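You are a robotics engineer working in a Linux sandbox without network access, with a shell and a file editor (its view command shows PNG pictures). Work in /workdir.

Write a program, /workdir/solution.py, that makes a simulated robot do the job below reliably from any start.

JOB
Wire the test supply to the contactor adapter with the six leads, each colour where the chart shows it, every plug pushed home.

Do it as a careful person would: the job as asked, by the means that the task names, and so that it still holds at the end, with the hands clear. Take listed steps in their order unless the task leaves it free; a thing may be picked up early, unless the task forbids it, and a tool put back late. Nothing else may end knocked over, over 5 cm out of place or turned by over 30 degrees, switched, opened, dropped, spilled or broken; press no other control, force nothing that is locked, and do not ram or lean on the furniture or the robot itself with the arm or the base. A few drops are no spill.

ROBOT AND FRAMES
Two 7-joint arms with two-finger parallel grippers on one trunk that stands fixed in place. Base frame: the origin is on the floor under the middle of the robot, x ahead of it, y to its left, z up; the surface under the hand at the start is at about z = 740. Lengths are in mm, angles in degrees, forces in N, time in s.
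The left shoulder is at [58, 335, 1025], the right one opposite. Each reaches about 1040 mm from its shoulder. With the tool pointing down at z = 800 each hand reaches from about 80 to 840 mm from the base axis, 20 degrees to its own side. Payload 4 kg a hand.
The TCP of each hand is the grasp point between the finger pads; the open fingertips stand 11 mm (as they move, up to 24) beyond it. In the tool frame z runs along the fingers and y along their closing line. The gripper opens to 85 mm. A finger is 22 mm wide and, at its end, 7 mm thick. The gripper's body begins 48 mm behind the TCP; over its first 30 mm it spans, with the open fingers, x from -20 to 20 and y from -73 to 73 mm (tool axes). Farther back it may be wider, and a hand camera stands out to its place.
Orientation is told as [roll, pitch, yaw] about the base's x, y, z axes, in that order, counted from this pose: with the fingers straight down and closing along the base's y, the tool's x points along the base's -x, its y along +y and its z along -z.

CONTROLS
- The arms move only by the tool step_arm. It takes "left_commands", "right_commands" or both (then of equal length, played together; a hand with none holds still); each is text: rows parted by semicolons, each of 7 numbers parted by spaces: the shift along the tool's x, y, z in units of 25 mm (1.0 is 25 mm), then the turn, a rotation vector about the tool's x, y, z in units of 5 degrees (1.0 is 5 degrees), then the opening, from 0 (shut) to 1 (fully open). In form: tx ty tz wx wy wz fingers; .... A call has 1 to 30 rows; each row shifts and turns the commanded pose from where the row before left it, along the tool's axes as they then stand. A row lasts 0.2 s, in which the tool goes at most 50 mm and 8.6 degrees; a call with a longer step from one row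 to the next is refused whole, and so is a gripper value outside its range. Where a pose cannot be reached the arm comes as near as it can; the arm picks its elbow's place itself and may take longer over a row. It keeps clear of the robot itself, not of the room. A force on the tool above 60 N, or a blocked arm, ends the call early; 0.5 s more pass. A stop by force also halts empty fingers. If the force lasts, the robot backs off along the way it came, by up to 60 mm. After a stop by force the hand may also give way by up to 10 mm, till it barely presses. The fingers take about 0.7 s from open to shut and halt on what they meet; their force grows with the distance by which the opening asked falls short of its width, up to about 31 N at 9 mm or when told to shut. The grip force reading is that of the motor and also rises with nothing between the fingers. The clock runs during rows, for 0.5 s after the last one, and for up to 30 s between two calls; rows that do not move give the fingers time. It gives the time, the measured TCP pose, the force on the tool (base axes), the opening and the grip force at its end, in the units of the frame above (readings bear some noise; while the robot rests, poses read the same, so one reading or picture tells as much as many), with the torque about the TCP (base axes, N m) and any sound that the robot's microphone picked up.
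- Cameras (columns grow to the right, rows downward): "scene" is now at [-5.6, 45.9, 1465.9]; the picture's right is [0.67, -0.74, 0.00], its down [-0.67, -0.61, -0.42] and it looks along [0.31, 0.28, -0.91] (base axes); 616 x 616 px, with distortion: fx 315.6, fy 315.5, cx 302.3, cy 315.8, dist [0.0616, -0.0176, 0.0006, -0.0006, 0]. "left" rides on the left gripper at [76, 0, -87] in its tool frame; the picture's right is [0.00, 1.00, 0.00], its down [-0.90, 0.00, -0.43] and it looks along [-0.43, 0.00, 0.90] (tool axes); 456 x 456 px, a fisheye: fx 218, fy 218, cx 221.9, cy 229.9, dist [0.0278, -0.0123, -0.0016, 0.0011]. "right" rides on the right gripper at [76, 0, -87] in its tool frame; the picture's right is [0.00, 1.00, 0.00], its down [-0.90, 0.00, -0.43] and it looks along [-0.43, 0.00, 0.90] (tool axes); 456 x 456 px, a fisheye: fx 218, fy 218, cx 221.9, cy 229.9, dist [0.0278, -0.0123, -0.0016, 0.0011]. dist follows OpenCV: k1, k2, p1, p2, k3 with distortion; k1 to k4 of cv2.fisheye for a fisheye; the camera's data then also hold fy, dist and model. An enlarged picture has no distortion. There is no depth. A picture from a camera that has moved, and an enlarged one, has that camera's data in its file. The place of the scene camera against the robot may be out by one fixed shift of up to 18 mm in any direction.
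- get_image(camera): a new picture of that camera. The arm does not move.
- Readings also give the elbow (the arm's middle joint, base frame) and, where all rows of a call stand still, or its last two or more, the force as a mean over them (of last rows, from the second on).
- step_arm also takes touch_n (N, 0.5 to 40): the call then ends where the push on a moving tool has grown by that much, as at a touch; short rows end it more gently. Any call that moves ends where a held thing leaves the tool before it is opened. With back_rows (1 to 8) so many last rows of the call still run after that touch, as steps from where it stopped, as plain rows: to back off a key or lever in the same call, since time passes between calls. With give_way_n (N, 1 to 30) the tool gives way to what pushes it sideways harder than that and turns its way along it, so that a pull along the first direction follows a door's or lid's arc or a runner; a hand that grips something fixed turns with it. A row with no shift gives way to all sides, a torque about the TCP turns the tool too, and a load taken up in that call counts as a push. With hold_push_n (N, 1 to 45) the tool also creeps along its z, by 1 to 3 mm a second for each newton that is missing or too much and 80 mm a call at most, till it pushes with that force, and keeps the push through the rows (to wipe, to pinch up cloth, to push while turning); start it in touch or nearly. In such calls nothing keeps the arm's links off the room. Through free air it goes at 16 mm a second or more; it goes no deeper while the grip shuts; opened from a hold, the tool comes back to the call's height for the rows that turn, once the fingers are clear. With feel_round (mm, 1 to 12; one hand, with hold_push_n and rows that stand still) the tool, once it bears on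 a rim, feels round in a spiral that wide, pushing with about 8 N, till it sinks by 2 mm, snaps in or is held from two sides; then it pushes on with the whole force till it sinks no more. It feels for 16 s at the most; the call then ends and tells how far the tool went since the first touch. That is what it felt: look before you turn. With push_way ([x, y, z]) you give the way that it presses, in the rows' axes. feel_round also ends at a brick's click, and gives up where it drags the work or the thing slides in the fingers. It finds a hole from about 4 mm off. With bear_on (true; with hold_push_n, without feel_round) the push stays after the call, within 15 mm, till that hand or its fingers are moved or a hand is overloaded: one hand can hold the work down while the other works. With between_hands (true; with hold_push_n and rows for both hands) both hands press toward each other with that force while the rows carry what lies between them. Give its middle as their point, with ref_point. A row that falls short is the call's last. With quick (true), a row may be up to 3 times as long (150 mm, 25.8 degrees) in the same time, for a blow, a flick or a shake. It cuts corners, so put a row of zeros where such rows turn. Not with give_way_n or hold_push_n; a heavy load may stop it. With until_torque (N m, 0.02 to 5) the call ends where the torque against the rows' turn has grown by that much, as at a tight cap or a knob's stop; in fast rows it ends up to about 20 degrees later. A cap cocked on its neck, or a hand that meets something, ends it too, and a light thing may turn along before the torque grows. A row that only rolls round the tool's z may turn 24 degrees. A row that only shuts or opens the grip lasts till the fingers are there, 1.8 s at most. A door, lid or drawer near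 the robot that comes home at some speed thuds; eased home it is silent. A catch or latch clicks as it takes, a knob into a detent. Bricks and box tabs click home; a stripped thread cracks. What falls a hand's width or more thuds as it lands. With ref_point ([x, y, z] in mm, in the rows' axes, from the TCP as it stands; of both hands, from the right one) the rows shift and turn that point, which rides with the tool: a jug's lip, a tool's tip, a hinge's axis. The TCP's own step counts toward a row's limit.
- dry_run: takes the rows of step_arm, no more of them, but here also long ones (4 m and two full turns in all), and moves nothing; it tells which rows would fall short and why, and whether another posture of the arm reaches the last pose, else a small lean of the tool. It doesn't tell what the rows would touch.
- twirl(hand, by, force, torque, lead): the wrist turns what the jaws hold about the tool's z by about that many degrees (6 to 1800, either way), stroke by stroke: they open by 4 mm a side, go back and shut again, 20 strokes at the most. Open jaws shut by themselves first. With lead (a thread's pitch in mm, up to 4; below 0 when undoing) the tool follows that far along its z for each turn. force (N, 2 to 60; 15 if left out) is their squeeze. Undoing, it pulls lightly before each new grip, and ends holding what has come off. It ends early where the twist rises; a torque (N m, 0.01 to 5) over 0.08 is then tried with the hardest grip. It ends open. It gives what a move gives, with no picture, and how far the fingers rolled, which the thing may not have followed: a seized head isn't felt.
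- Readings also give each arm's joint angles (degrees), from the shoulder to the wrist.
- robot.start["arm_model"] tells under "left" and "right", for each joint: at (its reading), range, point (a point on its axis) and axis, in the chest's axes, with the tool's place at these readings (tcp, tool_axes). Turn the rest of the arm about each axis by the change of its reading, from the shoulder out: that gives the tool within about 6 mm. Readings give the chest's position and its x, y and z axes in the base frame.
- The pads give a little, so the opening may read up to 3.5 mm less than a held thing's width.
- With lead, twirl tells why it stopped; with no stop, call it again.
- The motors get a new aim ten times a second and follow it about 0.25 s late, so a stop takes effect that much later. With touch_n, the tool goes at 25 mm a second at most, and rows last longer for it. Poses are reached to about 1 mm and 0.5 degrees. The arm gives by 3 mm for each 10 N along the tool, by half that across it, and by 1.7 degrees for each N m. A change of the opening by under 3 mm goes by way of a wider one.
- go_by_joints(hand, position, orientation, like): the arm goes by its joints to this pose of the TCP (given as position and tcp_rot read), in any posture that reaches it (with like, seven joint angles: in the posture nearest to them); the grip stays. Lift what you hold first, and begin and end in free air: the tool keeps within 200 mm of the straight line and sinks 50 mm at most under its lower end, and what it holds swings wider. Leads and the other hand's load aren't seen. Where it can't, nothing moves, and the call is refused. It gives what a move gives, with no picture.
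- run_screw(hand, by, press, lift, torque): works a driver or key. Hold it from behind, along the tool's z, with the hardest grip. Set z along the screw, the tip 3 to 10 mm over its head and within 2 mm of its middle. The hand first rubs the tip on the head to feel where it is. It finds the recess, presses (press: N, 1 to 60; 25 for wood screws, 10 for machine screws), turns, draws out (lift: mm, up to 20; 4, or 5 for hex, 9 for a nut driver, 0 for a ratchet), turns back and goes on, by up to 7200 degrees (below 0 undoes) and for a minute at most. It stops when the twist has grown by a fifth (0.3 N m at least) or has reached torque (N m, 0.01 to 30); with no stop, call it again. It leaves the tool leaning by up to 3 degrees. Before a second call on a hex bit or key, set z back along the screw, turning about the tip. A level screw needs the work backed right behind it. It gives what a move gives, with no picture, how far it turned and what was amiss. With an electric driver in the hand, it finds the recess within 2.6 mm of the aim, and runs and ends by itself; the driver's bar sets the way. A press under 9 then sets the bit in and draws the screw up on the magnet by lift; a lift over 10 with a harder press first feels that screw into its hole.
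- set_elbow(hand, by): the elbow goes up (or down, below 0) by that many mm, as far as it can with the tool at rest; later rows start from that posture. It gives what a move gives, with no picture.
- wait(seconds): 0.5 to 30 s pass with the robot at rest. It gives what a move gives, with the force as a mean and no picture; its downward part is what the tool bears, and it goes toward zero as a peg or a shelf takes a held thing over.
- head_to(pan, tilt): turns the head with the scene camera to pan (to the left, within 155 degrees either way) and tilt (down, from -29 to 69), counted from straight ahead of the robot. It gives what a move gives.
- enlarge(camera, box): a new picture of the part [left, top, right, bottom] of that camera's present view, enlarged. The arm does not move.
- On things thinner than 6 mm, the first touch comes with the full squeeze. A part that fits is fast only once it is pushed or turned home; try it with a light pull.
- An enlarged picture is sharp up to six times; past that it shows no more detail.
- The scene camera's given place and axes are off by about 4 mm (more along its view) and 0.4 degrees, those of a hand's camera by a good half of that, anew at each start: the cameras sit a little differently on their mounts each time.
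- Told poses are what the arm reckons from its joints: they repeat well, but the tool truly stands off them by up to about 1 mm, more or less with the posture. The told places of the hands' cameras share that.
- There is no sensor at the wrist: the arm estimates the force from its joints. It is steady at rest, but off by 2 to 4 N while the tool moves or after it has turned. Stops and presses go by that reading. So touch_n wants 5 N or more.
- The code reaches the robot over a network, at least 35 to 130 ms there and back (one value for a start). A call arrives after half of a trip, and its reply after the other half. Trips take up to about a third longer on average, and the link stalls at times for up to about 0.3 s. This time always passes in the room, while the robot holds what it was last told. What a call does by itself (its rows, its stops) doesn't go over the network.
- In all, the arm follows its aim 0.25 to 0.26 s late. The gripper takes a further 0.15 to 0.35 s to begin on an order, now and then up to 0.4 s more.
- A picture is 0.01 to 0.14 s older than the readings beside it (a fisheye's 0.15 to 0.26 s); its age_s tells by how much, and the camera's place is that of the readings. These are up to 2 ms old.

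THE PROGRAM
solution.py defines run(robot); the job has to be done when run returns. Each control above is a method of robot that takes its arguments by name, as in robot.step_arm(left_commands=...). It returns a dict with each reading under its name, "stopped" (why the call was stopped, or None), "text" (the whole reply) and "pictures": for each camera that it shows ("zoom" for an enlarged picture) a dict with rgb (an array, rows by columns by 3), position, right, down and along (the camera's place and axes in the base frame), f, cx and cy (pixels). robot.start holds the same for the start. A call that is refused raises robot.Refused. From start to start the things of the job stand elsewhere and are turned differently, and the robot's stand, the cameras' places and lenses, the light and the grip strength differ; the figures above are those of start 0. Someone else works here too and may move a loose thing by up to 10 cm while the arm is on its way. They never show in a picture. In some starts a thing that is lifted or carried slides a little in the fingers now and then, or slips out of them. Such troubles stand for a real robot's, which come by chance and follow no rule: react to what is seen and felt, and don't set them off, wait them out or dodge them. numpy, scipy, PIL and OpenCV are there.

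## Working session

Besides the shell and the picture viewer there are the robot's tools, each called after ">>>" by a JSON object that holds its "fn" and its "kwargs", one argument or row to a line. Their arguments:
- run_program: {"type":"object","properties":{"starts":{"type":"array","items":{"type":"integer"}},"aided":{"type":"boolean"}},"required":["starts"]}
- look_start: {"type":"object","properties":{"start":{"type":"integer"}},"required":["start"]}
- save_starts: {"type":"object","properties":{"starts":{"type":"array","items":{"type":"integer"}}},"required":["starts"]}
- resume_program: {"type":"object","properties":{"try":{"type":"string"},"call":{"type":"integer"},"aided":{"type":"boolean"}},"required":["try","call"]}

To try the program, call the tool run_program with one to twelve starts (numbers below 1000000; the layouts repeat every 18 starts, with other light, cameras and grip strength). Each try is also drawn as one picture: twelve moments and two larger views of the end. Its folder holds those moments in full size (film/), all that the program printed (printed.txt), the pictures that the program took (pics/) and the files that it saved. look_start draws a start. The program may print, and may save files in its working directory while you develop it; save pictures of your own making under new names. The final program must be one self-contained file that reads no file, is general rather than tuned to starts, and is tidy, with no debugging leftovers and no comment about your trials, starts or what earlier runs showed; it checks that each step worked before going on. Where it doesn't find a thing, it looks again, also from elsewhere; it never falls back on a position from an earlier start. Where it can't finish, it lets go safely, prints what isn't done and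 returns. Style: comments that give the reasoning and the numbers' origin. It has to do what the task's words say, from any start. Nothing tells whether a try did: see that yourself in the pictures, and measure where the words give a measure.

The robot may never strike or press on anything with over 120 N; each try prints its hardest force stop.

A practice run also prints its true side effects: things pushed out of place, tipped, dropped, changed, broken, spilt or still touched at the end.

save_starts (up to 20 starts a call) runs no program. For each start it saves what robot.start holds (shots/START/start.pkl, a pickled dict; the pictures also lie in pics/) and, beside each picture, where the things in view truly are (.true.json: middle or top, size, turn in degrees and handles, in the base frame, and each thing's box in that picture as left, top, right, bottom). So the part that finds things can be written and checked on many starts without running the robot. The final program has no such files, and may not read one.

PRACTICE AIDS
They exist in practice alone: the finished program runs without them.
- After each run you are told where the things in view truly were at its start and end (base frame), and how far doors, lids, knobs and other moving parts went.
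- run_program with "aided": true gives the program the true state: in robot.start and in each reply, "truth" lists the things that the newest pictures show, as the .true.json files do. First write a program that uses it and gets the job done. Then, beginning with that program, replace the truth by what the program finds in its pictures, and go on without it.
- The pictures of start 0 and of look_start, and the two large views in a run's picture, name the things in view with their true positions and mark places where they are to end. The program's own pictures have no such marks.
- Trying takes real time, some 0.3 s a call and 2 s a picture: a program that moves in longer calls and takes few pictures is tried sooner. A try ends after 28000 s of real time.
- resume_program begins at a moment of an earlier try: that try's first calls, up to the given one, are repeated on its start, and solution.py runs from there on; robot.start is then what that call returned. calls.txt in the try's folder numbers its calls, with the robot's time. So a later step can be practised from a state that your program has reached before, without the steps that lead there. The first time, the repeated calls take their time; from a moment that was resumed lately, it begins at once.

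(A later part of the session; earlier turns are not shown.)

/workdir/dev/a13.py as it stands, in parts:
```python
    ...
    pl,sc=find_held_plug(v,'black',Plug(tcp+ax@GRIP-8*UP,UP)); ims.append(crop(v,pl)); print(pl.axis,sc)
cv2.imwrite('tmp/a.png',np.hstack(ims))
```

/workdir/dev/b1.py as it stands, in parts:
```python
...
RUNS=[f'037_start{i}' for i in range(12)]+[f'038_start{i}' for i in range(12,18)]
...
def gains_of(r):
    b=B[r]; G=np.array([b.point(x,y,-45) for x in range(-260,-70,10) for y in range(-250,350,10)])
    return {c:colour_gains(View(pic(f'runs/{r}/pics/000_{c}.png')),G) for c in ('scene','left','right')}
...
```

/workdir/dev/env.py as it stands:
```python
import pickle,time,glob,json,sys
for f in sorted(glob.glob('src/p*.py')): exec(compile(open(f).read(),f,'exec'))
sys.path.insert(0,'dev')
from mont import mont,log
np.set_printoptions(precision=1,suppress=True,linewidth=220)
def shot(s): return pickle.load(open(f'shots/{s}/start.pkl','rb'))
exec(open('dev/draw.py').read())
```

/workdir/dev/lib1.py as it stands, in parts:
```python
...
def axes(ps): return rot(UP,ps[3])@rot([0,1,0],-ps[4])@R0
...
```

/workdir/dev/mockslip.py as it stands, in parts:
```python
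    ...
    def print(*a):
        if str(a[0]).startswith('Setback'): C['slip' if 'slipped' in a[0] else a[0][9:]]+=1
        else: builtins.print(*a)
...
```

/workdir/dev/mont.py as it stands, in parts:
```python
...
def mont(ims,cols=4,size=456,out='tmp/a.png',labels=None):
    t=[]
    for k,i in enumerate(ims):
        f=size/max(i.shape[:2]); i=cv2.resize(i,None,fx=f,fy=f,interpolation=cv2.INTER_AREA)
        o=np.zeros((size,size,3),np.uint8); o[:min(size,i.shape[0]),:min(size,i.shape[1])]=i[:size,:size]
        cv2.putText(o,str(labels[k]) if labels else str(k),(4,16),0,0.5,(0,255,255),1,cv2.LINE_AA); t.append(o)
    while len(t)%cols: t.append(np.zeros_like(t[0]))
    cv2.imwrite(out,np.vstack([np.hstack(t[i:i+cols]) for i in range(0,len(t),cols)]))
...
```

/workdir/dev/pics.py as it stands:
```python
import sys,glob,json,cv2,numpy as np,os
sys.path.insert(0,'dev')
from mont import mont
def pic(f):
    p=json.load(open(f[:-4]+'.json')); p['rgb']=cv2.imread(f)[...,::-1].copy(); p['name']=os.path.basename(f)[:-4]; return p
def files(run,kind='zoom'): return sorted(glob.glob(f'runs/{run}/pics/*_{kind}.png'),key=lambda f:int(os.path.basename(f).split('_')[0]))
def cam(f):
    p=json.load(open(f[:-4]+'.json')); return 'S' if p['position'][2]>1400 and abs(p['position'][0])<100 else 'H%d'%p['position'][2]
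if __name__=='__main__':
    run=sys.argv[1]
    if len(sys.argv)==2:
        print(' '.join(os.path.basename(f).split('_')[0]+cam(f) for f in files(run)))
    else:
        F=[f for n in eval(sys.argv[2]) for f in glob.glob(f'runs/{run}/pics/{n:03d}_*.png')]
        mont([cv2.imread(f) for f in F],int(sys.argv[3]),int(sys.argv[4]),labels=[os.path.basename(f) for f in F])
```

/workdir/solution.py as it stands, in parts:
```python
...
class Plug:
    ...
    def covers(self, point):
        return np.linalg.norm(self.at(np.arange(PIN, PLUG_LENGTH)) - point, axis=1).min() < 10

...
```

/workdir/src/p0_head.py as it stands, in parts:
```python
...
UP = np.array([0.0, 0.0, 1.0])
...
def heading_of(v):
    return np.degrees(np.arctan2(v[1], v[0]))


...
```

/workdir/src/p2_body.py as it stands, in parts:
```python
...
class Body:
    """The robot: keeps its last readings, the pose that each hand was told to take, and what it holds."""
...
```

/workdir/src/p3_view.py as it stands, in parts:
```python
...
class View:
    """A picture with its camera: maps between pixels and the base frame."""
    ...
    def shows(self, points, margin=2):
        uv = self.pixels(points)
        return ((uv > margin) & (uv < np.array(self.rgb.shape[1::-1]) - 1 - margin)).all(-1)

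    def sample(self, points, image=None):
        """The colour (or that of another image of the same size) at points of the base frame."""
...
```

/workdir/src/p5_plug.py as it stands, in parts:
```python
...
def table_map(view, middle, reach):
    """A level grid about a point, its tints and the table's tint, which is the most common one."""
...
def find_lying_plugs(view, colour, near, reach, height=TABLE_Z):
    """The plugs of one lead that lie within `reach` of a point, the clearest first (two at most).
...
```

```bash
cd /workdir && cat > dev/b9.py <<'EOF'
exec(open('dev/b1.py').read())
r='037_start0'
class R: start=shot(0)
b=Body(R); print(b.mount_errors)
for g in (1.,gains_of(r)['left']):
  for n,reach in ((337,140),(339,75),(350,140),(352,75),(363,140),(365,75)):
    v=View(pic(f'runs/{r}/pics/{n:03d}_zoom.png'),g)
    place,spin=b.mounts['left']; axes=v.axes@spin.T; v.place+=axes@b.mount_errors['left']
    P=find_lying_plugs(v,'green',np.array([440,425,746.5]),reach)
    print(n,[(q.middle,round(heading_of(q.axis)),q.clutter) for q in P], table_map(v,np.array([440,425,746.5]),reach)[2])
EOF
python3 dev/b9.py; diff <(cat keep/src_037/p5_plug.py) src/p5_plug.py
```

```text
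{'left': array([-0.38, -0.51,  2.28]), 'right': array([-1.95,  0.1 , -0.41])}
337 [(array([438.98, 421.82, 746.5 ]), 84, array([0.68, 0.  ], dtype=float32)), (array([456.33, 439.01, 746.5 ]), 104, array([0.79, 0.91], dtype=float32))] [-0.1  -0.07 -0.03]
339 [(array([440.69, 423.89, 746.5 ]), 84, array([0.7 , 0.01], dtype=float32)), (array([458.18, 438.7 , 746.5 ]), 106, array([0.83, 0.91], dtype=float32))] [-0.1  -0.07 -0.02]
350 [(array([439.12, 425.19, 746.5 ]), 83, array([0.74, 0.  ], dtype=float32)), (array([457.3 , 436.09, 746.5 ]), 106, array([0.83, 0.94], dtype=float32))] [-0.1  -0.07 -0.03]
352 [(array([440.32, 423.05, 746.5 ]), 84, array([0.7 , 0.01], dtype=float32)), (array([457.83, 437.99, 746.5 ]), 106, array([0.83, 0.91], dtype=float32))] [-0.1  -0.07 -0.02]
363 [(array([439.76, 424.81, 746.5 ]), 83, array([0.75, 0.  ], dtype=float32)), (array([456.85, 439.36, 746.5 ]), 104, array([0.79, 0.92], dtype=float32))] [-0.1  -0.07 -0.03]
365 [(array([439.79, 423.76, 746.5 ]), 84, array([0.69, 0.  ], dtype=float32)), (array([457.28, 438.65, 746.5 ]), 106, array([0.83, 0.91], dtype=float32))] [-0.1  -0.07 -0.03]
337 [(array([438.97, 421.81, 746.5 ]), 84, array([0.67, 0.  ], dtype=float32)), (array([456.34, 439.02, 746.5 ]), 104, array([0.79, 0.91], dtype=float32))] [-0.12 -0.1  -0.03]
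339 [(array([440.66, 423.83, 746.5 ]), 84, array([0.7 , 0.01], dtype=float32)), (array([458.19, 438.68, 746.5 ]), 106, array([0.84, 0.91], dtype=float32))] [-0.12 -0.1  -0.02]
350 [(array([439.09, 425.23, 746.5 ]), 83, array([0.74, 0.  ], dtype=float32)), (array([457.31, 436.16, 746.5 ]), 106, array([0.83, 0.94], dtype=float32))] [-0.12 -0.1  -0.03]
352 [(array([440.32, 423.04, 746.5 ]), 84, array([0.7 , 0.01], dtype=float32)), (array([457.83, 437.99, 746.5 ]), 106, array([0.84, 0.91], dtype=float32))] [-0.12 -0.1  -0.02]
363 [(array([439.72, 424.81, 746.5 ]), 82, array([0.74, 0.  ], dtype=float32)), (array([456.87, 439.4 , 746.5 ]), 104, array([0.79, 0.91], dtype=float32))] [-0.12 -0.1  -0.03]
365 [(array([439.78, 423.77, 746.5 ]), 84, array([0.69, 0.  ], dtype=float32)), (array([457.29, 438.65, 746.5 ]), 106, array([0.84, 0.91], dtype=float32))] [-0.12 -0.1  -0.03]
7c7,8
< TABLE_TINT = (-0.14, -0.10)
---
> TABLE_TINT = (-0.13, -0.10)
> SHADE = np.array([-0.045, -0.03, -0.4])      # an upright plug's flank is darker, and lit by the green table
70a72,81
> def colour_gains(view, table):
>     """The factors that take a camera's colour cast out, given points of which most show bare table."""
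>     seen = view.sample(table, view.log_colours())[view.shows(table)]
>     if len(seen) < len(table) / 4:
>         return np.ones(3)
>     # Casts reach 0.13, and show 7 % weaker in these logarithms than they are.
>     red, blue = 1.07 * np.clip(TABLE_TINT - np.median(tints(seen, 0), 0)[:2], -0.2, 0.2)
>     return np.exp(np.array([red, 0, blue]) - (red + blue) / 3)
> 
> 
92c103
< def match_plug(view, colour, guesses, reach, shown=None, table=None):
---
> def match_plug(view, colour, guesses, reach, shown=None, table=None, shade=0.0):
100c111
<     alike = cv2.blur(likeness(tint, colour, table), (3, 3))
---
>     alike = cv2.blur(likeness(tint - shade, colour, table), (3, 3))
149c160
<     matches = match_plug(view, colour, guesses, reach)[:4]
---
>     matches = match_plug(view, colour, guesses, reach, shade=SHADE)[:4]
160c171
<     return fit_plug(view, match_plug(view, colour, guesses, (6, 14), shown),
---
>     return fit_plug(view, match_plug(view, colour, guesses, (6, 14), shown, shade=SHADE),
```

```bash
cd /workdir && cat > dev/b9.py <<'EOF'
exec(open('dev/b1.py').read())
r='037_start0'
class R: start=shot(0)
b=Body(R); print(b.mount_errors)
g=gains_of(r)['left']
rng=np.random.default_rng(0)
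for n in (339,352,365):
    v=View(pic(f'runs/{r}/pics/{n:03d}_zoom.png'),g)
    place,spin=b.mounts['left']; axes=v.axes@spin.T; v.place+=axes@b.mount_errors['left']
    for near in ([438.98, 421.82, 746.5 ],[439.12, 425.19, 746.5 ],[456.33, 439.01, 746.5 ]):
        P=find_lying_plugs(v,'green',np.array(near),75)
        print(n,[(q.middle,round(heading_of(q.axis)),q.covers(np.array(near))) for q in P])
EOF
python3 dev/b9.py; grep -n "def pick_up" -A22 runs/037_start0/solution.py; grep -n "not where it was seen" -c runs/037_start0/printed.txt; tail -5 runs/037_start0/printed.txt | cut -c1-300; python3 dev/pics.py 037_start0 | cut -c1-4000 | tr ' ' '\n' | awk '$0+0>320' | tr '\n' ' ' | cut -c1-900
```

```text
{'left': array([-0.38, -0.51,  2.28]), 'right': array([-1.95,  0.1 , -0.41])}
339 [(array([440.67, 423.82, 746.5 ]), 84, np.True_), (array([458.19, 438.68, 746.5 ]), 106, np.False_)]
339 [(array([440.66, 423.82, 746.5 ]), 84, np.True_), (array([458.18, 438.71, 746.5 ]), 106, np.False_)]
339 [(array([440.68, 423.83, 746.5 ]), 84, np.False_), (array([458.19, 438.7 , 746.5 ]), 106, np.True_)]
352 [(array([440.35, 423.3 , 746.5 ]), 84, np.True_), (array([457.84, 437.99, 746.5 ]), 106, np.False_)]
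352 [(array([440.32, 423.04, 746.5 ]), 84, np.True_), (array([457.83, 438.  , 746.5 ]), 106, np.False_)]
352 [(array([440.37, 423.41, 746.5 ]), 84, np.False_), (array([457.84, 437.98, 746.5 ]), 106, np.True_)]
365 [(array([439.78, 423.76, 746.5 ]), 84, np.True_), (array([457.29, 438.66, 746.5 ]), 106, np.False_)]
365 [(array([439.77, 423.76, 746.5 ]), 84, np.True_), (array([457.3 , 438.65, 746.5 ]), 106, np.False_)]
365 [(array([439.78, 423.77, 746.5 ]), 84, np.False_), (array([457.29, 438.65, 746.5 ]), 106, np.True_)]
1547:    def pick_up(self, colour):
1548-        """Take a lead off the table by one plug and let the other hang at the station."""
1549-        body = self.body
1550-        self.lying[colour] = self.find_lead(colour)
1551-        hand, plug, grip, other = self.choose_plug(self.lying[colour], HANDS)
1552-        body.opening[hand] = AJAR
1553-        # The lead may be moved meanwhile, so the hand looks twice on its way down.
1554-        for height, reach in ((130, 140), (45, 75)):
1555-            self.travel(hand, shifted(grip, height * UP), [grip])
1556-            plugs = find_lying_plugs(body.zoom(hand, plug.middle, reach), colour, plug.middle, reach,
1557-                                     TABLE_Z if plug.middle[2] < SOCKET_Z else SOCKET_Z)
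1558-            if height == 45:
1559-                other = next((p for p in plugs if not p.covers(plug.middle)), other)
1560-                plugs = [p for p in plugs if p.covers(plug.middle) and p.axis @ plug.axis > 0.9]
1561-            if not plugs:
1562-                raise Trouble(f"the {colour} plug is not where it was seen")
1563-            _, plug, grip, second = self.choose_plug(plugs, [hand])
1564-            other = other if second is plug else second
1565-        body.count_from_here(hand)
1566-        body.glide({hand: shifted(grip, 16 * UP)}, 0.4)
1567-        if not body.glide({hand: grip}, 0.8, touch_n=8) and body.pose(hand)[2] > grip[2] + 3.5:
1568-            body.nudge(hand, -3.5 * UP)          # bearing on it, the opening fingers wipe it aside
1569-            body.set_fingers(hand, 48)
29
Setback: the green plug is not where it was seen.
Setback: the green plug is not where it was seen.
Setback: the green plug is not where it was seen.
Not done: the green plug is not known to be home in the supply.
Not done: the green plug is not known to be home in the adapter.
321S 322S 324H1028 326H943 330S 331S 332S 333S 334S 335S 337H1028 339H943 342S 343S 344S 346S 347S 348S 350H1028 352H944 355S 356S 357S 358S 359S 360S 363H1028 365H943 368S 369S 370S 371S 372S 373S 375H1028 377H943 381S 382S 383S 384S 385S 386S 388H1028 390H943 393S 394S 395S 397S 398S 399S 401H1029 403H944 406S 407S 408S 409S 410S 411S 413H1029 416H944 419S 420S 421S 422S 423S 424S 426H1029 428H945 431S 432S 433S 434S 436S 437S 439H1030 441H945 444S 445S 446S 448H998 450H914 464H883 466H881 468H882 472H871 474H877 476H876 480H888 482H844 495H890 497H867 509S 510S 511S 512S 513S 514S 516H1028 518H943 521S 522S 523S 524S 525S 526S 528H1028 530H944 534S 535S 536S 537S 538S 539S 541H1029 543H944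 546S 547S 548S 549S 550S 551S 553H1029 555H944 559S 560S 561S 562S 563S 564S 566H1029 568H945 571S 572S 573S 574S 575S 576S 578H1030 580H945 584S 585S 586S 587S 588S 589S 591H1030 593H945 596S 597S 
```

```bash
cd /workdir && cat > dev/b10.py <<'EOF'
exec(open('dev/b1.py').read())
ims=[];L=[]
for r in RUNS:
    b=B[r]; g=gains_of(r)
    F=[f for f in files(r) if int(os.path.basename(f)[:3])<18]
    back,left=np.mgrid[-40:-330:-.6,420:-340:-.6][...,None]
    G=b.middle+back*b.axes[0]+left*b.axes[1]-43*UP
    v=View(pic(f'runs/{r}/pics/000_scene.png'),g['scene']); im=v.sample(G)
    for f in F:
        v=View(pic(f),g['scene'])
        if v.place[2]<1400 or f==F[1]: continue
        m=v.shows(G); im[m]=v.sample(G)[m]
    im=im.clip(0,255).astype(np.uint8)[...,::-1].copy(); cv2.putText(im,r,(4,26),0,0.9,(0,0,255),2); ims.append(im)
sel=[ims[i] for i in eval(sys.argv[1])]
o=np.vstack([np.hstack(sel[i:i+2]) for i in range(0,len(sel),2)]); cv2.imwrite('tmp/a.png',cv2.resize(o,None,fx=.78,fy=.78,interpolation=cv2.INTER_AREA))
EOF
python3 dev/b10.py "[0,4,11,13,16,3]"
```

```text
(no output)
```

View /workdir/tmp/a.png

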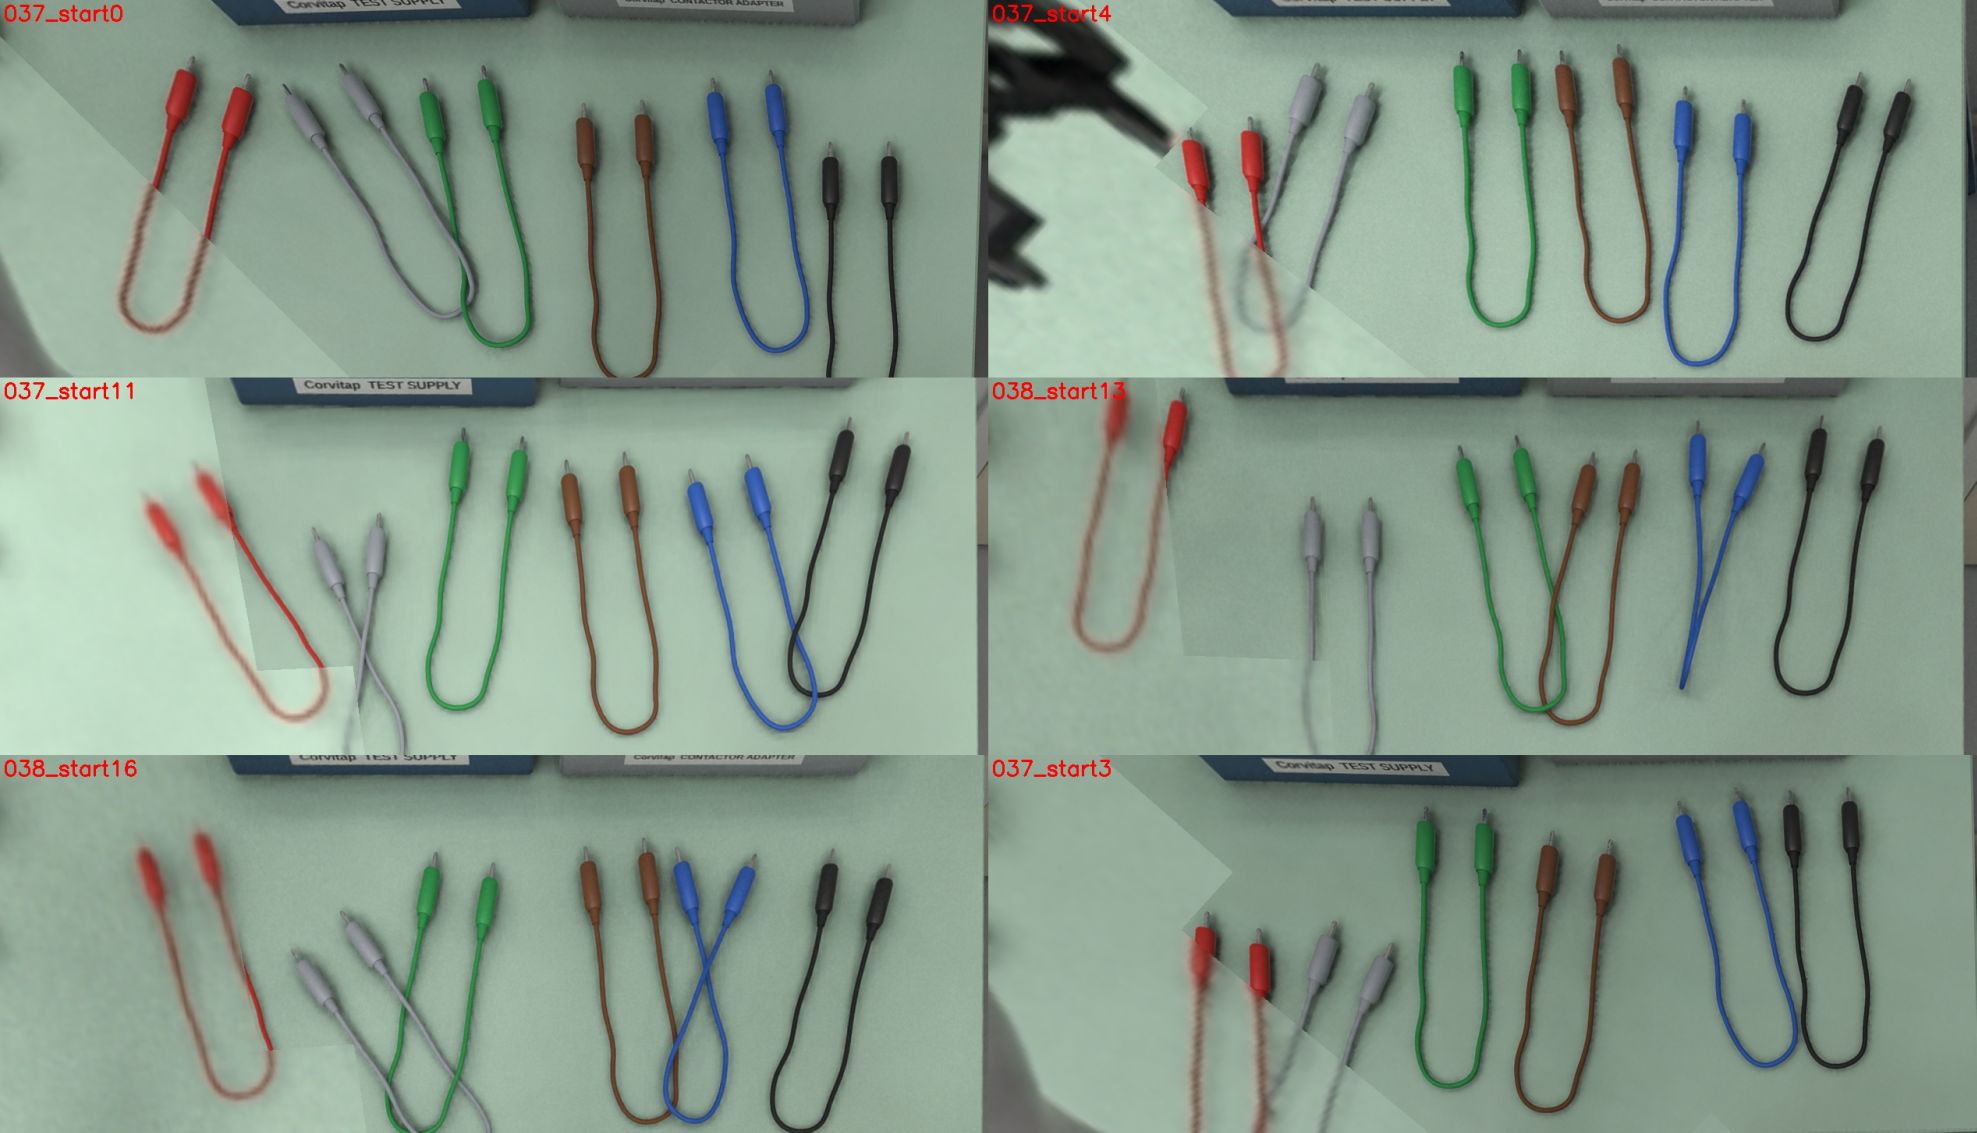

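```bash
cd /workdir && cat > dev/b11.py <<'EOF'
exec(open('dev/b1.py').read())
ims=[];L=[]
for r in eval(sys.argv[1]):
    F=files(r); S=[json.load(open(f[:-4]+'.json'))['position'][2]>1400 for f in F]
    firsts=[f for k,f in enumerate(F) if S[k] and k and not S[k-1]][:5]
    for f in firsts: ims.append(cv2.imread(f)); L.append(r+' '+os.path.basename(f)[:3])
for n,s in eval(sys.argv[2]):
    P=[p for p in log(n,s) if p['tag']=='follow_boxes'][1:6]
    for p in P: ims.append(p['rgb'][...,::-1].copy()); L.append(str(s))
mont(ims,5,390,labels=L)
EOF
python3 dev/b11.py "['038_start13','037_start11','038_start16']" "[(36,5015),(36,1008)]"
```

```text
(no output)
```

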